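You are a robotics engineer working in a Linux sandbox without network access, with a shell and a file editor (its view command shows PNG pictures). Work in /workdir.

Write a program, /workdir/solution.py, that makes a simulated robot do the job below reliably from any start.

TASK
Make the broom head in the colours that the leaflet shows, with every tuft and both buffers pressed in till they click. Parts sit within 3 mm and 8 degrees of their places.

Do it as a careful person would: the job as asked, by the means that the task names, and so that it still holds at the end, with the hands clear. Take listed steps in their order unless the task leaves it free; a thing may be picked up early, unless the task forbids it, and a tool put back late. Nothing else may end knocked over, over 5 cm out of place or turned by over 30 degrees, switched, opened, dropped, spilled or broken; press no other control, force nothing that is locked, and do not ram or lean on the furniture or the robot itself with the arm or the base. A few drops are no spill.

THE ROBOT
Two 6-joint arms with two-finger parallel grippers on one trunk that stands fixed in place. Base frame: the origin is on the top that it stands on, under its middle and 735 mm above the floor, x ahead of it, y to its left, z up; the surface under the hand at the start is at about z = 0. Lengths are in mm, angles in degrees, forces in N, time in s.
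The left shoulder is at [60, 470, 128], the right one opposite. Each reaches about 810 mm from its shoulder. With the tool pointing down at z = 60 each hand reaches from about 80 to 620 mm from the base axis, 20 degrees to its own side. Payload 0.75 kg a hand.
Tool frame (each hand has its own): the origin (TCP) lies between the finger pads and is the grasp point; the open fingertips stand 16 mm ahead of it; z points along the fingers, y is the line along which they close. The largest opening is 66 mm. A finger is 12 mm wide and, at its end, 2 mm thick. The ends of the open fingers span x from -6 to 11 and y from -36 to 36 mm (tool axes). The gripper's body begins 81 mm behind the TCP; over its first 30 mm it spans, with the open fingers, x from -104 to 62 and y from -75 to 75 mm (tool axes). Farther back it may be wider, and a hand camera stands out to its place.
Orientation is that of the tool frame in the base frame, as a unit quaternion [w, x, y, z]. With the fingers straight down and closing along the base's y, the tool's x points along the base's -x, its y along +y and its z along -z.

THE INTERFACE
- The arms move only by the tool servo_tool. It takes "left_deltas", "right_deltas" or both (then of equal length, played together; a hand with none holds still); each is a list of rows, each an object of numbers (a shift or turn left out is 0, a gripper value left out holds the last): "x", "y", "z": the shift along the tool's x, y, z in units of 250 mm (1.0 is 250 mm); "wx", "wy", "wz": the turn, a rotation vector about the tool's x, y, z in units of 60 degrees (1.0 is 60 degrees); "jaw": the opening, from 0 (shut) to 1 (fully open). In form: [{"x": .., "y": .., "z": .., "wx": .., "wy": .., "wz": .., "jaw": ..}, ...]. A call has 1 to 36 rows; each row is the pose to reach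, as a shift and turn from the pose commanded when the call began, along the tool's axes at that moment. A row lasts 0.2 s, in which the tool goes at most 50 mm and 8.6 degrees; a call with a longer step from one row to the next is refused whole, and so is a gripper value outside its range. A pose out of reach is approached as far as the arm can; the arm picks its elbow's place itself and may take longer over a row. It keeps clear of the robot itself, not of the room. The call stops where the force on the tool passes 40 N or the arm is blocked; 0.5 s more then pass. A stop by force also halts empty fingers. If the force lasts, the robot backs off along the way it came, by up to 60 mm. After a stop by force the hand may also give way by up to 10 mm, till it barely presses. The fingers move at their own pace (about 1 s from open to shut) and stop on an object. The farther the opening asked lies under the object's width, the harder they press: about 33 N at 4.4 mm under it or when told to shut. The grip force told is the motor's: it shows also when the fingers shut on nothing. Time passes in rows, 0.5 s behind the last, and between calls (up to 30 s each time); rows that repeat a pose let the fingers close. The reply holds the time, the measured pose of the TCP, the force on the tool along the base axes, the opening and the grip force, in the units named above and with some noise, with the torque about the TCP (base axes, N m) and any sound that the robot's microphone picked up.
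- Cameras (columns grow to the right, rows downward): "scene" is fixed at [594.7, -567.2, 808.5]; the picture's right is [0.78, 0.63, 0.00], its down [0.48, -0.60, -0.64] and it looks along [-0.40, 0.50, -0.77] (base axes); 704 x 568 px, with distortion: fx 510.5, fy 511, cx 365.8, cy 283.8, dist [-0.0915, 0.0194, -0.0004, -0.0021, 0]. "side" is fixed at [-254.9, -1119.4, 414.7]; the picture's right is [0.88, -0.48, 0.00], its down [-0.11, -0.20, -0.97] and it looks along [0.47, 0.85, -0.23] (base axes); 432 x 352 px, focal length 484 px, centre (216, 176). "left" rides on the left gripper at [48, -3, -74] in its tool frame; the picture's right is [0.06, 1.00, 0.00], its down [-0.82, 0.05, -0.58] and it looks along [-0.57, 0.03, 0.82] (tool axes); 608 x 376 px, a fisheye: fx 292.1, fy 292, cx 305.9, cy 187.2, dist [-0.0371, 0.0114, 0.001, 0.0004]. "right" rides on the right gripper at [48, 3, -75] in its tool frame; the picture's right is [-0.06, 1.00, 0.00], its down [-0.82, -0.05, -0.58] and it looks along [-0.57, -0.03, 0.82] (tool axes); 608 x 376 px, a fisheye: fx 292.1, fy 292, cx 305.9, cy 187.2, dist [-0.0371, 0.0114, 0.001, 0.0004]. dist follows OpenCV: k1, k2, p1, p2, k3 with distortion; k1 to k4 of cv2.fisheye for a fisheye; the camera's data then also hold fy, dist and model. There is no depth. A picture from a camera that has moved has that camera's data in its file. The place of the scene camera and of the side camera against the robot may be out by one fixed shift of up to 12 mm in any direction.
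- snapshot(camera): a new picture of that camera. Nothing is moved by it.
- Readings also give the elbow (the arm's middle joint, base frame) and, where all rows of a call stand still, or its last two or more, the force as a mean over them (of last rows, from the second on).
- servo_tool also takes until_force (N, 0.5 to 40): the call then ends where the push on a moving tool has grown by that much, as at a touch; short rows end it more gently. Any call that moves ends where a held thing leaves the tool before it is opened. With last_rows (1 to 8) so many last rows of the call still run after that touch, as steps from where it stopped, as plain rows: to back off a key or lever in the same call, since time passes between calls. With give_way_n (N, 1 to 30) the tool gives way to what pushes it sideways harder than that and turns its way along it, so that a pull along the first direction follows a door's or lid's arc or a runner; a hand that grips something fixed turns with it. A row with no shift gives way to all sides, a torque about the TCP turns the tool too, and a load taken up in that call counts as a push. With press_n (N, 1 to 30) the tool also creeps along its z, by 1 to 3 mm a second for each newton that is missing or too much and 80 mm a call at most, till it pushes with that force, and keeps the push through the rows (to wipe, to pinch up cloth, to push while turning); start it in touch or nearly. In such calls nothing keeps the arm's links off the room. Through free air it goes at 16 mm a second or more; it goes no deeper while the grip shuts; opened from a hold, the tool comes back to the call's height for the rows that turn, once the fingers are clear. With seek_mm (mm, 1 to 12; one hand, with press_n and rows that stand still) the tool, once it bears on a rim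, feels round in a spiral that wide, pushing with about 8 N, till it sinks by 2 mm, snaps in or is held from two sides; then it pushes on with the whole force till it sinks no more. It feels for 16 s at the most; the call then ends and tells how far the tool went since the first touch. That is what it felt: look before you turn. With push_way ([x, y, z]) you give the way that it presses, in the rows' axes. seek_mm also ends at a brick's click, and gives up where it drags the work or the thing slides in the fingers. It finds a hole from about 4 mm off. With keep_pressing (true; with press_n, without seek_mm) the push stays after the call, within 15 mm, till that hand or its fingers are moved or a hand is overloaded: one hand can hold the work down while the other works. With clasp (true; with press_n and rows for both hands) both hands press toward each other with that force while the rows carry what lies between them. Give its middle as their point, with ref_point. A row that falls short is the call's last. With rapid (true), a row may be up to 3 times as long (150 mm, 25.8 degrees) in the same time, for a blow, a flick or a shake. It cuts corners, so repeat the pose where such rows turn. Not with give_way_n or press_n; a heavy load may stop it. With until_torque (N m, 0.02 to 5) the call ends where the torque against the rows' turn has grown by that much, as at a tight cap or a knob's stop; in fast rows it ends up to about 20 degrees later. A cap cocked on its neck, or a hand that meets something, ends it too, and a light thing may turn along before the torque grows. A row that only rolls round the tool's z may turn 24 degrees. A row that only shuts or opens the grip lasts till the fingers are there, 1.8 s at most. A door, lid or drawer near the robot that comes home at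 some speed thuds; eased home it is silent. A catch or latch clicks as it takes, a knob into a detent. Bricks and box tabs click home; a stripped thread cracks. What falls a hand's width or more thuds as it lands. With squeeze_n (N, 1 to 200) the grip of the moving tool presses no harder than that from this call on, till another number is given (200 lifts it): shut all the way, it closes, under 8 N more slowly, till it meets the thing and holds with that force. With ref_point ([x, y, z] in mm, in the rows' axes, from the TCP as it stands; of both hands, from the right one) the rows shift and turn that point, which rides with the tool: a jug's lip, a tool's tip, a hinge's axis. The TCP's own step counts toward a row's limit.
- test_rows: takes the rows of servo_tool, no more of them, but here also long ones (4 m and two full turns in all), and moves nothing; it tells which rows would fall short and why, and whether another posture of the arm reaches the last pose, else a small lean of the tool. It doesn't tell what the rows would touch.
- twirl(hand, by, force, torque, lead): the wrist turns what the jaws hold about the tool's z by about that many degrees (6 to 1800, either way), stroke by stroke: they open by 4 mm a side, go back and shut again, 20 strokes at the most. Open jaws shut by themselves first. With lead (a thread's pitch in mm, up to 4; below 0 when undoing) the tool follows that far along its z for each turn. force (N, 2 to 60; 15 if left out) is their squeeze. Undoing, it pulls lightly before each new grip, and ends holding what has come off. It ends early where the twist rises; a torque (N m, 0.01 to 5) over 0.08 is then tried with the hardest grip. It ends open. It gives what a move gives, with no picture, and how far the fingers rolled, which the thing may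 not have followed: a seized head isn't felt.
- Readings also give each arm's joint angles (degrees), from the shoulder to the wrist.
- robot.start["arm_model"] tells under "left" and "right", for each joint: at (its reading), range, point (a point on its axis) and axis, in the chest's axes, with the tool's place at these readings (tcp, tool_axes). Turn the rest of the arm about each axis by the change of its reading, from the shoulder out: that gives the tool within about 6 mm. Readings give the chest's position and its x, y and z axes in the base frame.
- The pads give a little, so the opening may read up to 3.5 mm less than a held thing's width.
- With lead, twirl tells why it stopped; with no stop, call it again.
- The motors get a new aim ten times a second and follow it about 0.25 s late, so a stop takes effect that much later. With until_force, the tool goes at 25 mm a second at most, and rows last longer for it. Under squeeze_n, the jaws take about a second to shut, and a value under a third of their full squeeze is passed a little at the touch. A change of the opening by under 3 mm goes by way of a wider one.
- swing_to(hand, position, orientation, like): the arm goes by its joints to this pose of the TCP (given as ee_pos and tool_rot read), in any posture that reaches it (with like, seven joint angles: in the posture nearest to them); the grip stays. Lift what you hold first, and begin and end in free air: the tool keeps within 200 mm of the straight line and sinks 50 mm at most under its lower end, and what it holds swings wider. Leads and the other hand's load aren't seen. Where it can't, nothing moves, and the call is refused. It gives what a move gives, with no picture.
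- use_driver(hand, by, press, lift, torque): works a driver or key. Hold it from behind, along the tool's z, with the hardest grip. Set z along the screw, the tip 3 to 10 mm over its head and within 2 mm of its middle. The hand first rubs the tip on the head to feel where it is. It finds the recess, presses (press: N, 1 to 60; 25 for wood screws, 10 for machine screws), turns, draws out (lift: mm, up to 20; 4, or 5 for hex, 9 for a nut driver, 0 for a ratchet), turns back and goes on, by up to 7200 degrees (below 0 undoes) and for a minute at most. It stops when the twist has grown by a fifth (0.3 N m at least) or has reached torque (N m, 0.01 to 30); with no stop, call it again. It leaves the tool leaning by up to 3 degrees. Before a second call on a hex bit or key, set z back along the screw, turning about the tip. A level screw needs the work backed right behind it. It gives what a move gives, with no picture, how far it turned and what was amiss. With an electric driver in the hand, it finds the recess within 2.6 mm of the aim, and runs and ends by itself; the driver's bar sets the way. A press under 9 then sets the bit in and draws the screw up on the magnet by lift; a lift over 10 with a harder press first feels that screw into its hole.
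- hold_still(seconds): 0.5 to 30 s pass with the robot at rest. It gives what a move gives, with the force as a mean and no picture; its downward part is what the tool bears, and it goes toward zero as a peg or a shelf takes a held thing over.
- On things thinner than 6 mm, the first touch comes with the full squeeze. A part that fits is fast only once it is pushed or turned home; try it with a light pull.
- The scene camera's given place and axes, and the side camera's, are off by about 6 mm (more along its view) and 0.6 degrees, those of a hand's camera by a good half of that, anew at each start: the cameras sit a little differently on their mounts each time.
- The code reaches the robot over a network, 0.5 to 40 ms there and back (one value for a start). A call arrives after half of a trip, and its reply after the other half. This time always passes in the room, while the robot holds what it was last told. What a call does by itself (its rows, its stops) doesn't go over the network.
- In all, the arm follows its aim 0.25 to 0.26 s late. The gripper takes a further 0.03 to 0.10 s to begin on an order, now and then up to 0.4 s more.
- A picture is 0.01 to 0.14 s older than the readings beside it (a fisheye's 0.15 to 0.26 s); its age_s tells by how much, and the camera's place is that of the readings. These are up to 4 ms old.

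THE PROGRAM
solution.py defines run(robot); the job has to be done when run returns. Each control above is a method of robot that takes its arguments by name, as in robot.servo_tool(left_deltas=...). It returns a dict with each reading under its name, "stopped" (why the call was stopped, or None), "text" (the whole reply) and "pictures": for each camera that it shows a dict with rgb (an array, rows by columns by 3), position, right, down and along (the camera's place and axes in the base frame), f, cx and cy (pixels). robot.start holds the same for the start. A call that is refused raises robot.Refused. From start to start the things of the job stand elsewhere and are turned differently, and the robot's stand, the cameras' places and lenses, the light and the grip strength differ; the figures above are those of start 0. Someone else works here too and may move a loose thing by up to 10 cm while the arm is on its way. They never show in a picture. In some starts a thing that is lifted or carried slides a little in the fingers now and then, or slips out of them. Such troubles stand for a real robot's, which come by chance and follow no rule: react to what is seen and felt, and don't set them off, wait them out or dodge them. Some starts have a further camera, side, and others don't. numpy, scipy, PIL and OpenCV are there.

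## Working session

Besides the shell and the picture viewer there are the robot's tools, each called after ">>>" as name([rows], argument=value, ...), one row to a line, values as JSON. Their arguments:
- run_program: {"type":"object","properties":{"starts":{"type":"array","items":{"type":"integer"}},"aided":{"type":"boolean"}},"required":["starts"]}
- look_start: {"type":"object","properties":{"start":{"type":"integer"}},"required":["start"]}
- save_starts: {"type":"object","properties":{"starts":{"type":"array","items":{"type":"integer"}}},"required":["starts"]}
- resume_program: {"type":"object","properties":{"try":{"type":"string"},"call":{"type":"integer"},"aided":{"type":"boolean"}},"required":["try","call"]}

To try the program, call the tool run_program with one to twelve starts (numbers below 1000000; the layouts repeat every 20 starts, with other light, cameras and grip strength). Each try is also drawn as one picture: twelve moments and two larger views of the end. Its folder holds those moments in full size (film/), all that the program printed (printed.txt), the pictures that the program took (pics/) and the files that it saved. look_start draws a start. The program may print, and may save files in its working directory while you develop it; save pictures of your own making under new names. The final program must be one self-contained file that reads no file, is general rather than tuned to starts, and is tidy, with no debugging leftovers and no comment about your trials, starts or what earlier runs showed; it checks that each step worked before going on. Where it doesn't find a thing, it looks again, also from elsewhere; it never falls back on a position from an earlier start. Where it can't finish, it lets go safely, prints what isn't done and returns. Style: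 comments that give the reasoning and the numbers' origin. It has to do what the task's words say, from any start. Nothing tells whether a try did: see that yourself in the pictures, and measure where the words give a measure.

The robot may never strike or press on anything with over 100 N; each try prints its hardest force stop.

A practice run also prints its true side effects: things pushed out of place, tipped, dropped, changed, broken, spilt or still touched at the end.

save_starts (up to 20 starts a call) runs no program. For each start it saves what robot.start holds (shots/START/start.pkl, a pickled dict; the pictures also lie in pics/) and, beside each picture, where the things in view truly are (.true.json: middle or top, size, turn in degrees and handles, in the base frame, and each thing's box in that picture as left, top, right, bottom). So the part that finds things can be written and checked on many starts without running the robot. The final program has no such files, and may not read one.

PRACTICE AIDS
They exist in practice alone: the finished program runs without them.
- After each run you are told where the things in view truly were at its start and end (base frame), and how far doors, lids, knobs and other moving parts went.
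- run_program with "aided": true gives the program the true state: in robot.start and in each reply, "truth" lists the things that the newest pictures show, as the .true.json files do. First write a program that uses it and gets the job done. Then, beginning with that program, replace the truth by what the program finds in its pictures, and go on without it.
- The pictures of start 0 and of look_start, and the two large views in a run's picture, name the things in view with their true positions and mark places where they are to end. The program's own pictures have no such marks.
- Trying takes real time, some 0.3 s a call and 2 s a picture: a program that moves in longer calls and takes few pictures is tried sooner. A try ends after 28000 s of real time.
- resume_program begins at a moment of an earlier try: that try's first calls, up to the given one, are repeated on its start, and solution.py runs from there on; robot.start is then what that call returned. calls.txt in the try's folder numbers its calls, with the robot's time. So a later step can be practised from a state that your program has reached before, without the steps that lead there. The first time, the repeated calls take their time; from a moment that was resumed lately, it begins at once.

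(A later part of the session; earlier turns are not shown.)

```bash
cd /workdir && ls -la . src runs 2>/dev/null | head -120 && wc -l src/*.py
```

```text
.:
total 300
drwxr-xr-x  8 agent agent  4096 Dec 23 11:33 .
drwxr-xr-x 22 root  root   4096 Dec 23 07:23 ..
-rw-r--r--  1 agent agent  1589 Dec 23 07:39 cam.py
-rw-r--r--  1 agent agent  1484 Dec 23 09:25 dev.py
-rw-r--r--  1 agent agent  1381 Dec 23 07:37 e1.py
-rw-r--r--  1 agent agent  1528 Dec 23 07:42 e2.py
-rw-r--r--  1 agent agent  2670 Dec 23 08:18 e3.py
-rw-r--r--  1 agent agent  3384 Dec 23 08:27 e4.py
-rw-r--r--  1 agent agent  1647 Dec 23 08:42 e5.py
-rw-r--r--  1 agent agent  1188 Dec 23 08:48 e6.py
-rw-r--r--  1 agent agent   961 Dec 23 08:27 e_cal.py
-rw-r--r--  1 agent agent   483 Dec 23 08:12 f1.py
-rw-r--r--  1 agent agent  1105 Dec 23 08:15 f2.py
-rw-r--r--  1 agent agent   847 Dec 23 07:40 g1.py
-rw-r--r--  1 agent agent   822 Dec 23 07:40 g2.py
-rw-r--r--  1 agent agent  2551 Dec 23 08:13 g3.py
-rw-r--r--  1 agent agent  3544 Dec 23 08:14 g4.py
-rw-r--r--  1 agent agent  1093 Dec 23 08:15 g5.py
-rw-r--r--  1 agent agent   857 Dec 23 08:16 g6.py
-rw-r--r--  1 agent agent  1289 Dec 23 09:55 h1.py
-rw-r--r--  1 agent agent  1464 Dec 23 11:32 j1.py
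-rw-r--r--  1 agent agent  1352 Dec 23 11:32 j2.py
-rw-r--r--  1 agent agent   732 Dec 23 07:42 kin.py
-rw-r--r--  1 agent agent  1727 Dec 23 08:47 m1.py
-rw-r--r--  1 agent agent   712 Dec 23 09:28 m10.py
-rw-r--r--  1 agent agent   985 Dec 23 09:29 m11.py
-rw-r--r--  1 agent agent  1741 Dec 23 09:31 m12.py
-rw-r--r--  1 agent agent  1721 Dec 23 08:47 m2.py
-rw-r--r--  1 agent agent   474 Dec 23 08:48 m3.py
-rw-r--r--  1 agent agent  1747 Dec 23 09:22 m4.py
-rw-r--r--  1 agent agent  1264 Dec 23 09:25 m5.py
-rw-r--r--  1 agent agent   663 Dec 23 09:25 m6.py
-rw-r--r--  1 agent agent  1209 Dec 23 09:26 m7.py
-rw-r--r--  1 agent agent   258 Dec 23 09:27 m7g.py
-rw-r--r--  1 agent agent  2330 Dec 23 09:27 m8.py
-rw-r--r--  1 agent agent   819 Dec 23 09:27 m9.py
-rwxr-xr-x  1 agent agent    50 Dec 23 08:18 mk.sh
-rw-r--r--  1 agent agent   777 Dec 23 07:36 mont.py
-rw-r--r--  1 agent agent   678 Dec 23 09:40 p1.py
-rw-r--r--  1 agent agent   848 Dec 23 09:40 p2.py
-rw-r--r--  1 agent agent   699 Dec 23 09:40 p3.py
drwxr-xr-x  2 agent agent  4096 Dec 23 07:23 pics
-rw-r--r--  1 agent agent  1610 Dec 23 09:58 q1.py
-rw-r--r--  1 agent agent   811 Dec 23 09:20 recal.py
drwxr-xr-x 25 agent agent  4096 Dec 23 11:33 runs
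-rw-r--r--  1 agent agent   963 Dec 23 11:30 s1.py
drwxr-xr-x 22 agent agent  4096 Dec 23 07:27 shots
-rw-r--r--  1 agent agent 71650 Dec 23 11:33 solution.py
drwxr-xr-x  2 agent agent  4096 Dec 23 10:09 src
drwxr-xr-x  3 agent agent  4096 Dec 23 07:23 start0
-rw-r--r--  1 agent agent  2345 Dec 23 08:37 state0.pkl
-rw-r--r--  1 agent agent   815 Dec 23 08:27 t1.py
-rw-r--r--  1 agent agent  1754 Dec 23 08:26 t2.py
drwxr-xr-x  2 agent agent  4096 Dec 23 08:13 v
-rw-r--r--  1 agent agent   783 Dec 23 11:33 x1.py
-rw-r--r--  1 agent agent  2078 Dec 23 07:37 xlib.py

runs:
total 100
drwxr-xr-x 25 agent agent 4096 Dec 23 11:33 .
drwxr-xr-x  8 agent agent 4096 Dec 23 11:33 ..
drwxr-xr-x  4 agent agent 4096 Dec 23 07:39 002_start0
drwxr-xr-x  4 agent agent 4096 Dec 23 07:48 003_start0
drwxr-xr-x  4 agent agent 4096 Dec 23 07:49 003_start13
drwxr-xr-x  4 agent agent 4096 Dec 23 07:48 003_start4
drwxr-xr-x  4 agent agent 4096 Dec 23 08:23 004_start0
drwxr-xr-x  4 agent agent 4096 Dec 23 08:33 005_start0
drwxr-xr-x  4 agent agent 4096 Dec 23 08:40 006_start0
drwxr-xr-x  4 agent agent 4096 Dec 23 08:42 007_start0
drwxr-xr-x  4 agent agent 4096 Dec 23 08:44 008_start0
drwxr-xr-x  4 agent agent 4096 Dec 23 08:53 009_start1
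drwxr-xr-x  4 agent agent 4096 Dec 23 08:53 009_start11
drwxr-xr-x  4 agent agent 4096 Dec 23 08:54 009_start14
drwxr-xr-x  4 agent agent 4096 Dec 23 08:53 009_start16
drwxr-xr-x  4 agent agent 4096 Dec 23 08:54 009_start17
drwxr-xr-x  4 agent agent 4096 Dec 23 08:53 009_start2
drwxr-xr-x  4 agent agent 4096 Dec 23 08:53 009_start3
drwxr-xr-x  4 agent agent 4096 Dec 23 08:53 009_start5
drwxr-xr-x  4 agent agent 4096 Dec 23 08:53 009_start8
drwxr-xr-x  4 agent agent 4096 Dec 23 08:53 009_start9
drwxr-xr-x  4 agent agent 4096 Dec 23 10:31 010_start0
drwxr-xr-x  4 agent agent 4096 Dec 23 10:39 010_start14
drwxr-xr-x  4 agent agent 4096 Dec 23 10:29 010_start9
drwxr-xr-x  3 agent agent 4096 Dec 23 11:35 011_start0

src:
total 92
drwxr-xr-x 2 agent agent  4096 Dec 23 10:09 .
drwxr-xr-x 8 agent agent  4096 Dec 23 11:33 ..
-rw-r--r-- 1 agent agent  1768 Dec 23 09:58 a_head.py
-rw-r--r-- 1 agent agent  9671 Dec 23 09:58 b_arm.py
-rw-r--r-- 1 agent agent 11025 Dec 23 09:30 c_view.py
-rw-r--r-- 1 agent agent  9619 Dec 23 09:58 d_fit.py
-rw-r--r-- 1 agent agent  4083 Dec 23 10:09 dbg.py
-rw-r--r-- 1 agent agent 13622 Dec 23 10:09 e_find.py
-rw-r--r-- 1 agent agent  7535 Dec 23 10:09 f_plan.py
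-rw-r--r-- 1 agent agent 13544 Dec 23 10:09 g_job.py
   67 src/a_head.py
  189 src/b_arm.py
  220 src/c_view.py
  186 src/d_fit.py
   67 src/dbg.py
  229 src/e_find.py
  138 src/f_plan.py
  278 src/g_job.py
 1374 total
```

```bash
cd /workdir && cat src/a_head.py src/b_arm.py
```

```text
import math
from functools import cached_property, lru_cache
from operator import itemgetter

import cv2
import numpy as np
from scipy import ndimage
from scipy.optimize import least_squares
from scipy.spatial.transform import Rotation

first = itemgetter(0)
UP = np.array([0.0, 0.0, 1.0])
DOWN = np.diag([-1.0, 1.0, -1.0])       # the tool pointing down, closing along the base's y

# The work, in mm, as the hand cameras measure it.
KINDS = "cream", "golden", "dark", "buffer"
MAT_Z, RACK_Z, STEP_Z, STOCK_Z = 12.0, 24.0, 22.0, 36.0
HOLE_R, HOLE_DEPTH = 6.7, 14.0
STOCK_HOLES = np.array([(42.0 * row, 40.0 * col) for row in (0.5, -0.5) for col in range(-3, 4)])
PINS, PIN_TOP = np.array([(0.0, -163.0), (0.0, 163.0)]), 37.0
RACK_HOLES = np.array([(-30.0, 60.0 * k - 90) for k in range(4)] + [(30.0, 60.0 * k - 60) for k in range(3)])


class Trouble(Exception):
    """A step did not work."""


def unit(v):
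    return np.asarray(v, float) / (np.linalg.norm(v) + 1e-12)


def turn(rotvec):
    """The matrix of a rotation vector in degrees."""
    return cv2.Rodrigues(np.radians(np.asarray(rotvec, float)))[0]


def rotvec(matrix):
    return Rotation.from_matrix(matrix).as_rotvec(degrees=True)


def rx(a):
    return turn([a, 0, 0])


def ry(a):
    return turn([0, a, 0])


def rz(a):
    return turn([0, 0, a])


def shortest_turn(a, b):
    """The matrix that turns one unit vector into another."""
    normal = np.cross(a, b)
    return turn(unit(normal) * math.degrees(math.atan2(np.linalg.norm(normal), a @ b)))


def heading(v):
    return math.degrees(math.atan2(v[1], v[0]))


def attitude(yaw, lean=0.0):
    """The tool pointing down with its camera looking toward yaw, the fingers leaning that way by lean."""
    return rz(yaw) @ ry(-lean) @ DOWN


class Arm:
    """One arm: its kinematics, what its readings are off by, and moves that allow for its friction.

    Joint angles here are the six of a plain elbow arm with a ball wrist. A pose is a true one,
    that is, corrected by self.error, unless it is called read or commanded.
    """

    WRIST_TO_TOOL = np.array([[0, 0, 1.0], [0, 1, 0], [-1, 0, 0]])
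    # A joint comes to rest this many degrees short of its command, whichever way it last went.
    FRICTION = np.array([0.2, 0.5, 0.4, 0.12, 0.1, 0.25])
    STIFFNESS = np.array([400, 230, 340, 60, 100, 30.0])        # N m per radian of lag, from force and lag
    # The ranges of robot.start["arm_model"] less a margin; elbow and wrist also keep 20 degrees from straight.
    MID_RANGE, HALF_RANGE = np.array([0, -80, 89, 0, 70.5, 0]), np.array([150, 66, 69, 160, 50.5, 165])

    def __init__(self, robot, name):
        self.robot, self.name = robot, name
        self.side = 1 if name == "left" else -1
        model = robot.start["arm_model"][name]
        points = np.array(model["point"])
        self.shoulder = robot.start["chest position"] + points[1] @ np.array(robot.start["chest axes"])
        self.links = np.linalg.norm(np.diff([points[1], points[3], points[5], model["tcp"]], axis=0), axis=1)
        # Six joint zeros, the camera's shift and turn on its mount, two joints' flex, the shoulder's shift.
        self.error = np.zeros(17)
        self.sag = np.array([0, -0.8, -0.6, 0, 0, 0.0])     # middle of the friction band; follows the readings
        self.board_colour = np.float32([150, 135, 105])     # as this arm's camera last saw it
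        self.clicks = 0
        self.read(robot.start)
        self.command = self.read_pose

    def read(self, reply):
        w, x, y, z = reply[self.name + "_tool_rot"]
        self.read_pose = np.array(reply[self.name + "_ee_pos"]), Rotation.from_quat([x, y, z, w]).as_matrix()
        self.q = self.ik(*self.read_pose)
        self.gap = reply[self.name + "_finger_gap"]
        self.force = np.array(reply[self.name + "_contact_force"])
        self.clicks += "snap" in str(reply.get("heard"))

    def chain(self, q):
        """Elbow, wrist, TCP and the tool's axes at these joint angles."""
        upper = rz(q[0]) @ ry(q[1])
        fore = upper @ ry(q[2])
        hand = fore @ rx(q[3]) @ ry(q[4]) @ rx(q[5])
        elbow = self.shoulder + upper[:, 0] * self.links[0]
        wrist = elbow + fore[:, 0] * self.links[1]
        return elbow, wrist, wrist + hand[:, 0] * self.links[2], hand @ self.WRIST_TO_TOOL

    def fk(self, q):
        return self.chain(q)[2:]

    def ik(self, p, axes):
        """Elbow-up joint angles for a pose; beyond reach, those of the stretched arm."""
        a, b, c = self.links
        w = p - axes[:, 2] * c - self.shoulder
        r, d = math.hypot(w[0], w[1]), np.linalg.norm(w)
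        upper = math.atan2(w[2], r) + math.acos(min(1.0, (d * d + a * a - b * b) / (2 * d * a)))
        fore = math.atan2(w[2] - a * math.sin(upper), r - a * math.cos(upper))
        m = (rz(heading(w)) @ ry(-math.degrees(fore))).T @ axes @ self.WRIST_TO_TOOL.T
        wrist = math.atan2(m[1, 0], -m[2, 0]), math.acos(np.clip(m[0, 0], -1, 1)), math.atan2(m[0, 1], m[0, 2])
        return np.r_[heading(w), np.degrees([-upper, upper - fore, *wrist])]

    def offsets(self, q, error):
        """True joint angles less read ones: fixed zeros, and flex that grows with the lever of the load."""
        lever = math.cos(math.radians(q[1])), math.cos(math.radians(q[1] + q[2] + q[4]))
        return error[:6] + [0, error[12] * lever[0], 0, 0, error[13] * lever[1], 0]

    def true_pose(self, q, error):
        p, axes = self.fk(q + self.offsets(q, error))
        return p + error[14:], axes

    @property
    def pose(self):
        return self.true_pose(self.q, self.error)

    def aim(self, p, axes):
        """The joint readings at which the tool truly has this pose."""
        q = self.ik(p - self.error[14:], axes)
        return q - self.offsets(q, self.error)

    def strain(self, p, axes):
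        """0 with all joints in mid-range, 1 or more with one some degrees from its limit or from straight."""
        return np.abs((self.aim(p, axes) - self.MID_RANGE) / self.HALF_RANGE).max()

    def within_reach(self, p, axes):
        """This pose, drawn toward the shoulder as far as the elbow needs to stay bent."""
        inward = unit((self.shoulder - p) * [1, 1, 0])
        for _ in range(60):
            if self.aim(p, axes)[2] >= self.MID_RANGE[2] - self.HALF_RANGE[2]:
                break
            p = p + 3 * inward
        return p, axes

    def servo(self, poses, jaw=None):
        """Play commanded poses as rows, in as many calls as they need; jaw is the opening in mm."""
        poses = self.in_small_steps(poses)
        while poses:
            p0, axes0 = self.command
            rows = []
            for p, axes in poses[:36]:
                spin = rotvec(axes0.T @ axes)
                if rows and np.linalg.norm(spin) > 160:
                    break
                row = dict(zip(("x", "y", "z", "wx", "wy", "wz"), np.r_[axes0.T @ (p - p0) / 250, spin / 60].tolist()))
                if jaw is not None:
                    row["jaw"] = jaw / 66
                rows.append(row)
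            reply = self.robot.servo_tool(**{self.name + "_deltas": rows})
            self.read(reply)
            if reply["stopped"]:
                self.command = self.fk(self.q + self.sag)
                raise Trouble(f"the {self.name} arm was stopped: {reply['stopped']}")
            self.command, poses = poses[len(rows) - 1], poses[len(rows):]

    def move(self, *waypoints, jaw=None, step=35.0, in_touch=False):
        """Go in straight lines through true poses (p, axes), by about step mm a row."""
        path, q0, p0 = [], self.q, self.pose[0]
        for p, axes in waypoints:
            q1 = self.aim(p, axes)
            spin = abs(q1[1] + q1[2] + q1[4] - q0[1] - q0[2] - q0[4]) + abs(q1[3] - q0[3]) + abs(q1[0] - q1[5] - q0[0] + q0[5])
            n = max(1, math.ceil(max(np.linalg.norm(p - p0) / step, spin / 6.5)))
            for t in np.arange(1, n + 1) / n:
                # Blending the joints turns the hand the way that its wrist can go.
                path.append(self.aim(p0 + t * (p - p0), self.true_pose(q0 + t * (q1 - q0), self.error)[1]))
            q0, p0 = q1, np.asarray(p, float)
        before, lead = self.q, self.ik(*self.command) - self.q
        poses = []
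        for q in path:
            # Each joint's command leads by its friction; a joint that has hardly to move keeps its lead.
            share = np.minimum(1, np.abs(q - before) / 0.12)
            lead = lead + share * (self.sag + np.sign(q - before) * self.FRICTION - lead)
            poses.append(self.fk(q + lead))
            before, last = q, q - before
        start = self.q
        self.servo(poses + poses[-1:], jaw)
        if not in_touch:
            lag = self.ik(*self.command) - self.q
            moved = (np.abs(self.q - start) > 0.1) & (np.abs(last) > 0.1)
            seen = np.where(moved, lag - np.sign(last) * self.FRICTION,
                            np.clip(self.sag, lag - self.FRICTION, lag + self.FRICTION))
            self.sag = np.clip(seen, [-0.4, -2.2, -1.5, -0.5, -0.5, -0.5], [0.4, 0.3, 0.4, 0.5, 0.5, 0.5])

    def in_small_steps(self, poses):
        """Split steps that are longer than a row may be (50 mm, 8.6 degrees)."""
        out, (p0, axes0) = [], self.command
        for p, axes in poses:
            spin = rotvec(axes0.T @ axes)
            n = max(1, math.ceil(max(np.linalg.norm(p - p0) / 48, np.linalg.norm(spin) / 8.3)))
            out += [(p0 + (p - p0) * k / n, axes0 @ turn(spin * k / n)) for k in range(1, n + 1)]
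            p0, axes0 = p, axes
        return out

    def settle(self, p, axes, point=(0, 0, 0), across=0.6, height=1.5, tries=5):
        """Correct in small moves till a point that rides with the tool is where this pose puts it."""
        for k in range(tries + 1):
            now_p, now_axes = self.pose
            miss = now_p + now_axes @ point - p - axes @ point
            if k == tries or (np.linalg.norm(miss[:2]) < across and abs(miss[2]) < height):
                return miss
            self.move((p, axes))

    def grip(self, opening):
        self.servo([self.command] * 3, opening)

    def give(self, point, force):
        """By how much the joints' commands must lead for a point of the tool to push with this force.

        A command that only lies deeper would also push sideways, as the joints give unequally.
        """
        def place(q):
            p, axes = self.fk(q)
            return p + axes @ point

        levers = np.array([place(self.q + 0.01 * d) - place(self.q) for d in np.eye(6)]) / math.radians(0.01) / 1000
        return np.degrees(levers @ force / self.STIFFNESS)

    def swing(self, p, axes):
        """Go by the joints. As the pose is an absolute one, the command is known again afterwards."""
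        q = self.aim(p, axes)
        p, axes = self.fk(q + self.sag)
        x, y, z, w = Rotation.from_matrix(axes).as_quat().tolist()
        like = np.array([-self.side * q[0], q[1] + 78.8, 0, q[2] + 11.2, -self.side * q[3], q[4], -self.side * q[5]])
        self.read(self.robot.swing_to(hand=self.name, position=p.tolist(), orientation=[w, x, y, z], like=like.tolist()))
        self.command = p, axes

    def look(self):
        """A picture is up to 0.26 s old, so the arm first stands still."""
        self.read(self.robot.hold_still(seconds=0.5))
        return View(self, self.robot.snapshot(camera=self.name)["pictures"][self.name])
```

```bash
cd /workdir && cat src/g_job.py src/dbg.py
```

```text
# Poses for the left hand's camera, mirrored for the right: x from the stock, y, z, yaw and lean.
FIRST_LOOKS = (215, 20, 215), (215, -40, 240), (250, 80, 240), (180, 20, 260), (290, 20, 260)
CALIBRATION_LOOKS = (0, 30, 150, -50, 0), (-20, 60, 150, -30, 20), (10, 60, 170, 50, -10), (70, 200, 200, 0, 0), (100, 260, 170, -20, 10)
STATIONS = ((45, 40, 220, 0), (95, 100, 220, 0), (45, 160, 220, 0), (45, 220, 220, -45), (145, 220, 220, -45),
            (145, 220, 220, 0), (65, 230, 220, 0), (95, 280, 220, 45), (195, 280, 220, 45), (195, 280, 220, 90),
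            (45, 340, 220, 0), (45, 460, 220, 0), (145, 400, 270, -90), (245, 400, 270, -90))


class Job:
    def __init__(self, robot):
        self.arms = [Arm(robot, "left"), Arm(robot, "right")]
        self.calibration = Calibration(self.arms)
        self.bench = self.planner = None
        self.seats, self.placed, self.loose = [], [], []
        self.busy = None        # the arm that is over the work
        self.held = None        # what it holds, in its tool's frame
        self.views = []         # pictures of the loose parts as they are now

    # Moving about

    @staticmethod
    def parked(arm):
        return np.array([300, 450 * arm.side, 280.0]), attitude(0)

    def use(self, arm):
        """Only one arm is over the work at a time."""
        if self.busy not in (None, arm):
            self.travel(self.busy, *self.parked(self.busy))
        self.busy = arm

    def travel(self, arm, p, axes, jaw=None):
        """Rise, cross above the tufts and come down to a pose. The hand turns well short of the leaflet."""
        self.use(arm)
        height = CARRY if self.held and self.held.is_tuft else OVER
        short = [self.calibration.stock.place[0] + 140 if self.calibration.stock else np.inf, np.inf, np.inf]
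        ends = [(np.r_[at[:2], max(at[2], height)], turned) for at, turned in (arm.pose, (p, axes))]
        way = [ends[0]] + [(np.minimum(at, short), turned) for at, turned in ends if max(ends[0][0][0], p[0]) > short[0]] + [ends[1]]
        arm.move(*[arm.within_reach(*pose) for pose in way + [(p, axes)]], jaw=jaw)

    @staticmethod
    def rise(arm, z=OVER):
        p, axes = arm.pose
        arm.move(arm.within_reach(np.r_[p[:2], max(p[2], z)], axes), step=25)

    # Looking

    def calibrate(self, arm):
        """Find the stock, then see it and a rack from several sides."""
        for x, y, z in FIRST_LOOKS:
            self.travel(arm, np.array([x, arm.side * y, z], float), attitude(0))
            if self.calibration.add(arm.look()):
                break
        else:
            raise Trouble("the stock is not to be seen")
        x0, y0 = self.calibration.stock.place[:2]
        for x, y, z, yaw, lean in CALIBRATION_LOOKS:
            arm.move((np.array([x0 + x, y0 + arm.side * y, z]), attitude(arm.side * yaw, lean)))
            self.views.append(arm.look())
            self.calibration.add(self.views[-1])

    def survey(self, arm, nth=0):
        """Pictures of an arm's half of the bench; each further round is taken from other places."""
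        shift, spin = ((0, 0, 0), 0) if nth % 2 == 0 else ((-30, 35, -30), -20)
        views = []
        for station in STATIONS:
            p = (np.add(station[:3], shift) + [self.calibration.stock.place[0], 0, 0]) * [1, arm.side, 1]
            pose = p, attitude(arm.side * (station[3] + spin), -20)
            arm.move(pose) if views else self.travel(arm, *pose, jaw=66)
            views.append(arm.look())
        return views

    def get_to_know_the_bench(self):
        for arm in self.arms:
            arm.swing(*self.parked(arm))
        for arm in self.arms:
            self.calibrate(arm)
            for view in self.survey(arm):
                self.views.append(view)
                self.calibration.add(view, refit=False)
            self.calibration.fit()
        self.bench = Bench(self.calibration.stock, self.arms)
        self.planner = Planner(self.bench, self.arms)
        for view in self.views:
            view.place(view.arm.error)
            self.bench.interpret(view)
        for nth in range(1, 4):
            self.bench.find_sheet(self.views)
            kinds = self.bench.read_leaflet(self.views)
            if kinds:
                break
            self.views += [self.bench.interpret(view) for arm in self.arms for view in self.survey(arm, nth)]
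        else:
            raise Trouble("the leaflet could not be read")
        self.seats = [Part(kind, seat) for kind, seat in zip(kinds, self.bench.seats)]
        self.seats += [Part("buffer", self.bench.stock.at([*pin, STEP_Z - STOCK_Z])) for pin in PINS]
        self.take_stock()

    def empty_seats(self, kind):
        return [seat for seat in self.seats if seat.kind == kind and seat not in self.placed]

    def missing(self):
        return {kind: len(self.empty_seats(kind)) - sum(part.kind == kind for part in self.loose) for kind in KINDS}

    def take_stock(self):
        """Forget the loose parts that the pictures no longer show in their places, and search them for the missing."""
        def still_there(part):
            views = [view for view in views_of(self.views, part, 5) if np.linalg.norm(view.eye - part.foot) < 380]
            return len(views) < 3 or (fit_upright if part.upright else fit_free)(views, part) > 0.55

        self.loose = list(filter(still_there, self.loose))
        if any(self.missing().values()):
            self.loose += Search(self.views, self.bench, self.placed + self.loose).parts(self.missing())

    def search(self, near, nth):
        """Look for what is missing: on the side where it was last, then on the other."""
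        for arm in sorted(self.arms, key=lambda arm: -arm.side * near[1]):
            self.views += [self.bench.interpret(view) for view in self.survey(arm, nth)]
            self.take_stock()
            if not any(self.missing().values()):
                return

    # Handling

    def pick(self, arm, part, grasp, axes):
        """Look at the part from just above, as it may have been moved, and take it."""
        self.views = []
        # The fingers hide nothing that lies 14 degrees from their direction, seen from the camera.
        sight, camera = axes @ ry(-14)[:, 2], axes @ [48, 0, -74]
        middle = part.at(part.length / 2)
        p = middle - camera - sight * (middle[2] - camera[2] - OVER) / sight[2]
        for aside in (0,) if part.upright else (-35, 35):       # only two views tell how high a tilted part is
            self.travel(arm, p + aside * axes[:, 1] * [1, 1, 0], axes, jaw=opening_for(part))
            self.views.append(self.bench.interpret(arm.look()))
        self.loose.remove(part)
        if (fit_upright(self.views, part, 12) if part.upright else fit_free(self.views, part)) < 0.55:
            raise Trouble(f"the {part.kind} part is no longer where it was")
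        self.views = []
        p, axes = aligned(grasp.held, part, axes)
        over = arm.within_reach(np.r_[p[:2], OVER], axes)
        arm.move(over, over, (p + 8 * UP, axes), step=20)
        arm.settle(p, axes, across=1.3, height=1.5)
        arm.grip(0)
        self.held = grasp.held
        self.check_grip(arm)

    def check_grip(self, arm):
        """The pads give, so the opening reads up to 3.5 mm under the part's width."""
        if not -7 < arm.gap - 2 * self.held.radius(self.held.length) < 2:
            raise Trouble(f"the {self.held.kind} part is not properly in the hand")

    def see_held(self, arm):
        """Measure how the part sits in the hand; it may have slid."""
        view = self.bench.interpret(arm.look())
        self.check_grip(arm)
        for spread in (1, 2.5):
            part = self.held.out_of(*view.tool)
            if fit_held(view, part, spread) > 0.6:
                self.held = part.into(*view.tool)
                return view
        raise Trouble(f"the {self.held.kind} part is not to be seen in the hand")

    def drift(self, view, place):
        """How far from their reckoned places this view shows the holes around place."""
        rims = self.bench.seats * [1, 1, 0] + self.bench.height(self.bench.seats)[:, None] * UP
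        pixels = find_holes(view)
        shifts = [seen - rim for rim in rims if math.dist(rim[:2], place.foot[:2]) < 65
                  for seen in view.on_plane(pixels, rim[2]) if math.dist(seen, rim) < 6]
        return np.median(shifts, axis=0) if shifts else np.zeros(3)

    def put(self, arm, place):
        """Bring the held part to place. In a seat it has to click; a stand only has to take it."""
        def plan():
            cost, pose = self.planner.best_pose(arm, self.held, place, self.placed + self.loose, letting_go=True)
            if cost == np.inf:
                raise Trouble(f"no room for the hand with the {place.kind} part")
            return pose

        p, axes = plan()
        if place.is_tuft:       # a tuft that has swung in the fingers must not go down between the others
            self.travel(arm, np.r_[p[:2], CARRY], axes)
            self.see_held(arm)
            p, axes = plan()
        self.travel(arm, np.r_[p[:2], OVER], axes)
        is_seat = place in self.seats
        depth = (PIN_TOP if is_seat and not place.is_tuft else self.bench.height(place.foot)) - place.foot[2]
        # After a second miss the aim goes round a circle, as a peg finds its hole from 2 mm off.
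        for aside in [0 * UP] * 2 + list(2.5 * ring(5)):
            view = self.see_held(arm)
            p, axes = aligned(self.held, place, axes)
            p = p + self.drift(view, place) + aside
            if self.press_in(arm, p, axes, max(depth, 0), is_seat):
                self.let_go(arm)
                (self.placed if is_seat else self.loose).append(place if is_seat else Part(place.kind, place.foot, place.axis))
                return
            self.rise(arm)
        raise Trouble(f"the {place.kind} part would not go in")

    def press_in(self, arm, p, axes, depth, click):
        """Go down to this pose, the last depth mm of it into a hole or onto a pin. Tells whether the part is home."""
        foot, clicks = self.held.foot, arm.clicks

        def left():
            at, turned = arm.pose
            return (at + turned @ foot - p - axes @ foot)[2]

        arm.move(arm.within_reach(np.r_[p[:2], OVER], axes), (p + (depth + 8) * UP, axes), step=15)
        arm.settle(p + (depth + 3) * UP, axes, foot, across=0.5, height=1.2, tries=6)
        arm.move((p + (2 if depth else 0) * UP, axes), step=2.5, in_touch=True)
        if not depth:
            return True
        base = arm.ik(*arm.command)
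        for force in (4, 9, 15, 22) if click else (3,):
            if arm.clicks > clicks or (force > 4 and left() > depth - 3):       # the second: it stands on the rim
                break
            arm.servo([arm.fk(base + arm.give(foot, -force * UP))] * 2)
        home = arm.clicks > clicks if click else left() < depth / 2
        # Let the joints' load off first, or the hand would jump as it lets go; 2 N remain so as not to pull.
        arm.servo([arm.fk(arm.q + arm.sag + arm.give(foot, -2 * UP))] * 2)
        return home

    def let_go(self, arm):
        arm.grip(opening_for(self.held, letting_go=True))
        self.held = None
        self.rise(arm)

    def recover(self):
        """After a trouble: get the hand up, and stand what it still holds somewhere safe."""
        arm = self.busy
        if self.held and arm.gap < 5:
            self.held = None
        if not self.held:
            arm.grip(max(arm.gap, 30))
        self.rise(arm, CARRY)
        arm.swing(*arm.pose)
        if self.held:
            others = self.placed + self.loose
            stands = [(self.planner.best_pose(arm, self.held, stand, others, True)[0] + 3 * (not stand.upright), stand)
                      for stand in self.planner.stands(self.held.kind) if self.planner.is_free(stand, others)]
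            self.put(arm, min(stands, key=first)[1])

    def next_move(self, kind):
        """The outermost part goes first, which leaves the ones that both arms reach for the last seats."""
        parts = sorted((part for part in self.loose if part.kind == kind),
                       key=lambda part: -abs(self.bench.stock.local(part.foot)[1]))
        for relays in range(4):
            for part in parts:
                others = [other for other in self.placed + self.loose if other is not part]
                move = self.planner.next_move(part, self.empty_seats(kind), others, relays)
                if move:
                    return part, *move[1:]
        raise Trouble(f"no {kind} part is found that can be brought to a seat")

    def work(self):
        self.get_to_know_the_bench()
        for kind in KINDS:      # the order of the leaflet's steps
            troubles, near = 0, np.zeros(3)
            while self.empty_seats(kind):
                try:
                    part, arm, grasp, (near, axes), place = self.next_move(kind)
                    self.pick(arm, part, grasp, axes)
                    self.put(arm, place)
                except Trouble as trouble:
                    print(f"Trying again: {trouble}.")
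                    troubles += 1
                    if troubles > 5:
                        raise
                    self.recover()
                    self.search(near, troubles - 1)


def run(robot):
    job = Job(robot)
    try:
        job.work()
    except Trouble as trouble:
        print(f"Stopped: {trouble}.")
    job.use(None)
    print(len(job.placed), "placed")


import pickle, time, traceback, builtins
class Spy:
    """dev only: records calls"""
    def __init__(s,robot): s._r=robot; s.start=robot.start; s.Refused=robot.Refused; s.log=[('start',{},s.cp(robot.start))]; s.truth=robot.start.get('truth'); s.t=0
    def cp(s,r):
        d={k:v for k,v in r.items() if k!='pictures'}; d['pictures']={c:dict(p) for c,p in r.get('pictures',{}).items()}; return d
    def __getattr__(s,n):
        f=getattr(s._r,n)
        def g(**k):
            r=f(**k); s.log.append((n,k,s.cp(r))); s.truth=r.get('truth',s.truth); s.t=r.get('time_s',s.t)
            extra={a:b for a,b in r.items() if not a.startswith(('left','right','chest')) and a not in('text','pictures','truth','time_s','taken','head pan, tilt','stops so far') and b}
            if extra: say('   reply',n,extra)
            return r
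        return g
SPY=None; _F=None; KEEP=[]; JOB=None
def fmt(x):
    if isinstance(x,np.ndarray): return np.round(x,2 if np.abs(x).max(initial=0)<=1 else 1).tolist()
    if isinstance(x,(float,np.floating)): return round(float(x),2)
    if isinstance(x,Part): return '%s%s%s'%(x.kind,fmt(x.foot),'' if x.axis[2]==1 else fmt(x.axis))
    if isinstance(x,Arm): return x.name
    return x
def say(*a):
    global _F
    if _F is None: _F=open('say.txt','w')
    builtins.print('%d %.0fs'%(len(SPY.log)-1,SPY.t),*map(fmt,a),file=_F,flush=True)
def print(*a): say('PRINT',*a); builtins.print(len(SPY.log)-1,*a)
def keep(tag,**k): KEEP.append((len(SPY.log)-1,tag,k))
def T3(p): return (p.kind,p.foot.copy(),p.axis.copy())
def wrap(owner,name,before=None,after=None):
    f=owner[name] if isinstance(owner,dict) else getattr(owner,name)
    def g(*a,**k):
        if before: before(*a,**k)
        r=f(*a,**k)
        if after: after(r,*a,**k)
        return r
    if isinstance(owner,dict): owner[name]=g
    else: setattr(owner,name,g)
def state(j): return dict(err=[a.error for a in j.arms],sag=[a.sag for a in j.arms],plates=[p.place.copy() for p in j.calibration.plates],sheet=j.bench.sheet,seats=[T3(p) for p in j.seats],placed=[j.seats.index(p) for p in j.placed],loose=[T3(p) for p in j.loose],busy=j.busy and j.busy.name,held=j.held and T3(j.held),board=[a.board_colour for a in j.arms])
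def near_truth(p):
    c=p.at(p.length/2); T=[t for t in SPY.truth or [] if p.kind in t['name']]
    if not T: return ''
    t=min(T,key=lambda t:math.dist(c,t['centre'])); return 'truth-%s tilt %s'%(fmt(np.array(t['centre'])-c),t['tilt'])
G=globals(); PICK=[0]; PRE=[None]
wrap(Job,'take_stock',after=lambda r,j:(say('STOCK',j.missing(),*[p for p in j.loose if not p.upright]),keep('stock',**state(j))))
wrap(Job,'next_move',before=lambda j,k:keep('state',**state(j)))
wrap(Job,'pick',before=lambda j,a,p,g,ax:(say('PICK',a,p,'L',g.lean,'q',a.aim(*aligned(g.held,p,ax)).round()),PICK.__setitem__(0,1)),after=lambda r,j,a,*x:say('  gap',a.gap,a.force))
wrap(Job,'put',before=lambda j,a,p:say(' PUT',p))
wrap(Job,'recover',before=lambda j:PICK.__setitem__(0,0))
def _fit(r,v,p,*a):
    if PICK[0]: PICK[0]=0; say('  look',r,p,near_truth(p)); keep('look',part=T3(p),q=r)
wrap(G,'fit_upright',after=_fit); wrap(G,'fit_free',after=_fit)
wrap(G,'fit_held',before=lambda v,p,s:PRE.__setitem__(0,T3(p)),after=lambda r,v,p,s:(say('  held',r,p.into(*v.tool),'gap',v.gap,'q',v.q.round(),near_truth(p)),keep('held',part=T3(p),prior=PRE[0],q=r)))
wrap(Job,'drift',after=lambda r,*a:say('  drift',r))
wrap(Arm,'settle',after=lambda r,a,*x,**k:say('  settle',r,'sag',a.sag))
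GOAL=[None]
wrap(Job,'press_in',before=lambda j,a,p,ax,d,c:GOAL.__setitem__(0,p+ax@j.held.foot),after=lambda r,j,a,*x:say('  home',r,j.held.out_of(*a.pose).foot-GOAL[0],a.force))
wrap(Arm,'give',before=lambda a,pt,f:say('    at',a.pose[0]+a.pose[1]@pt-GOAL[0],'F',a.force,'next',float(-f[2])))
wrap(Job,'__init__',after=lambda r,j,robot:G.__setitem__('JOB',j))
_run=run
def run(robot):
    global SPY
    SPY=Spy(robot)
    try: _run(SPY)
    except Exception: say(traceback.format_exc()); builtins.print(traceback.format_exc()[-600:])
    finally: pickle.dump((SPY.log,KEEP),open('log.pkl','wb'))
```

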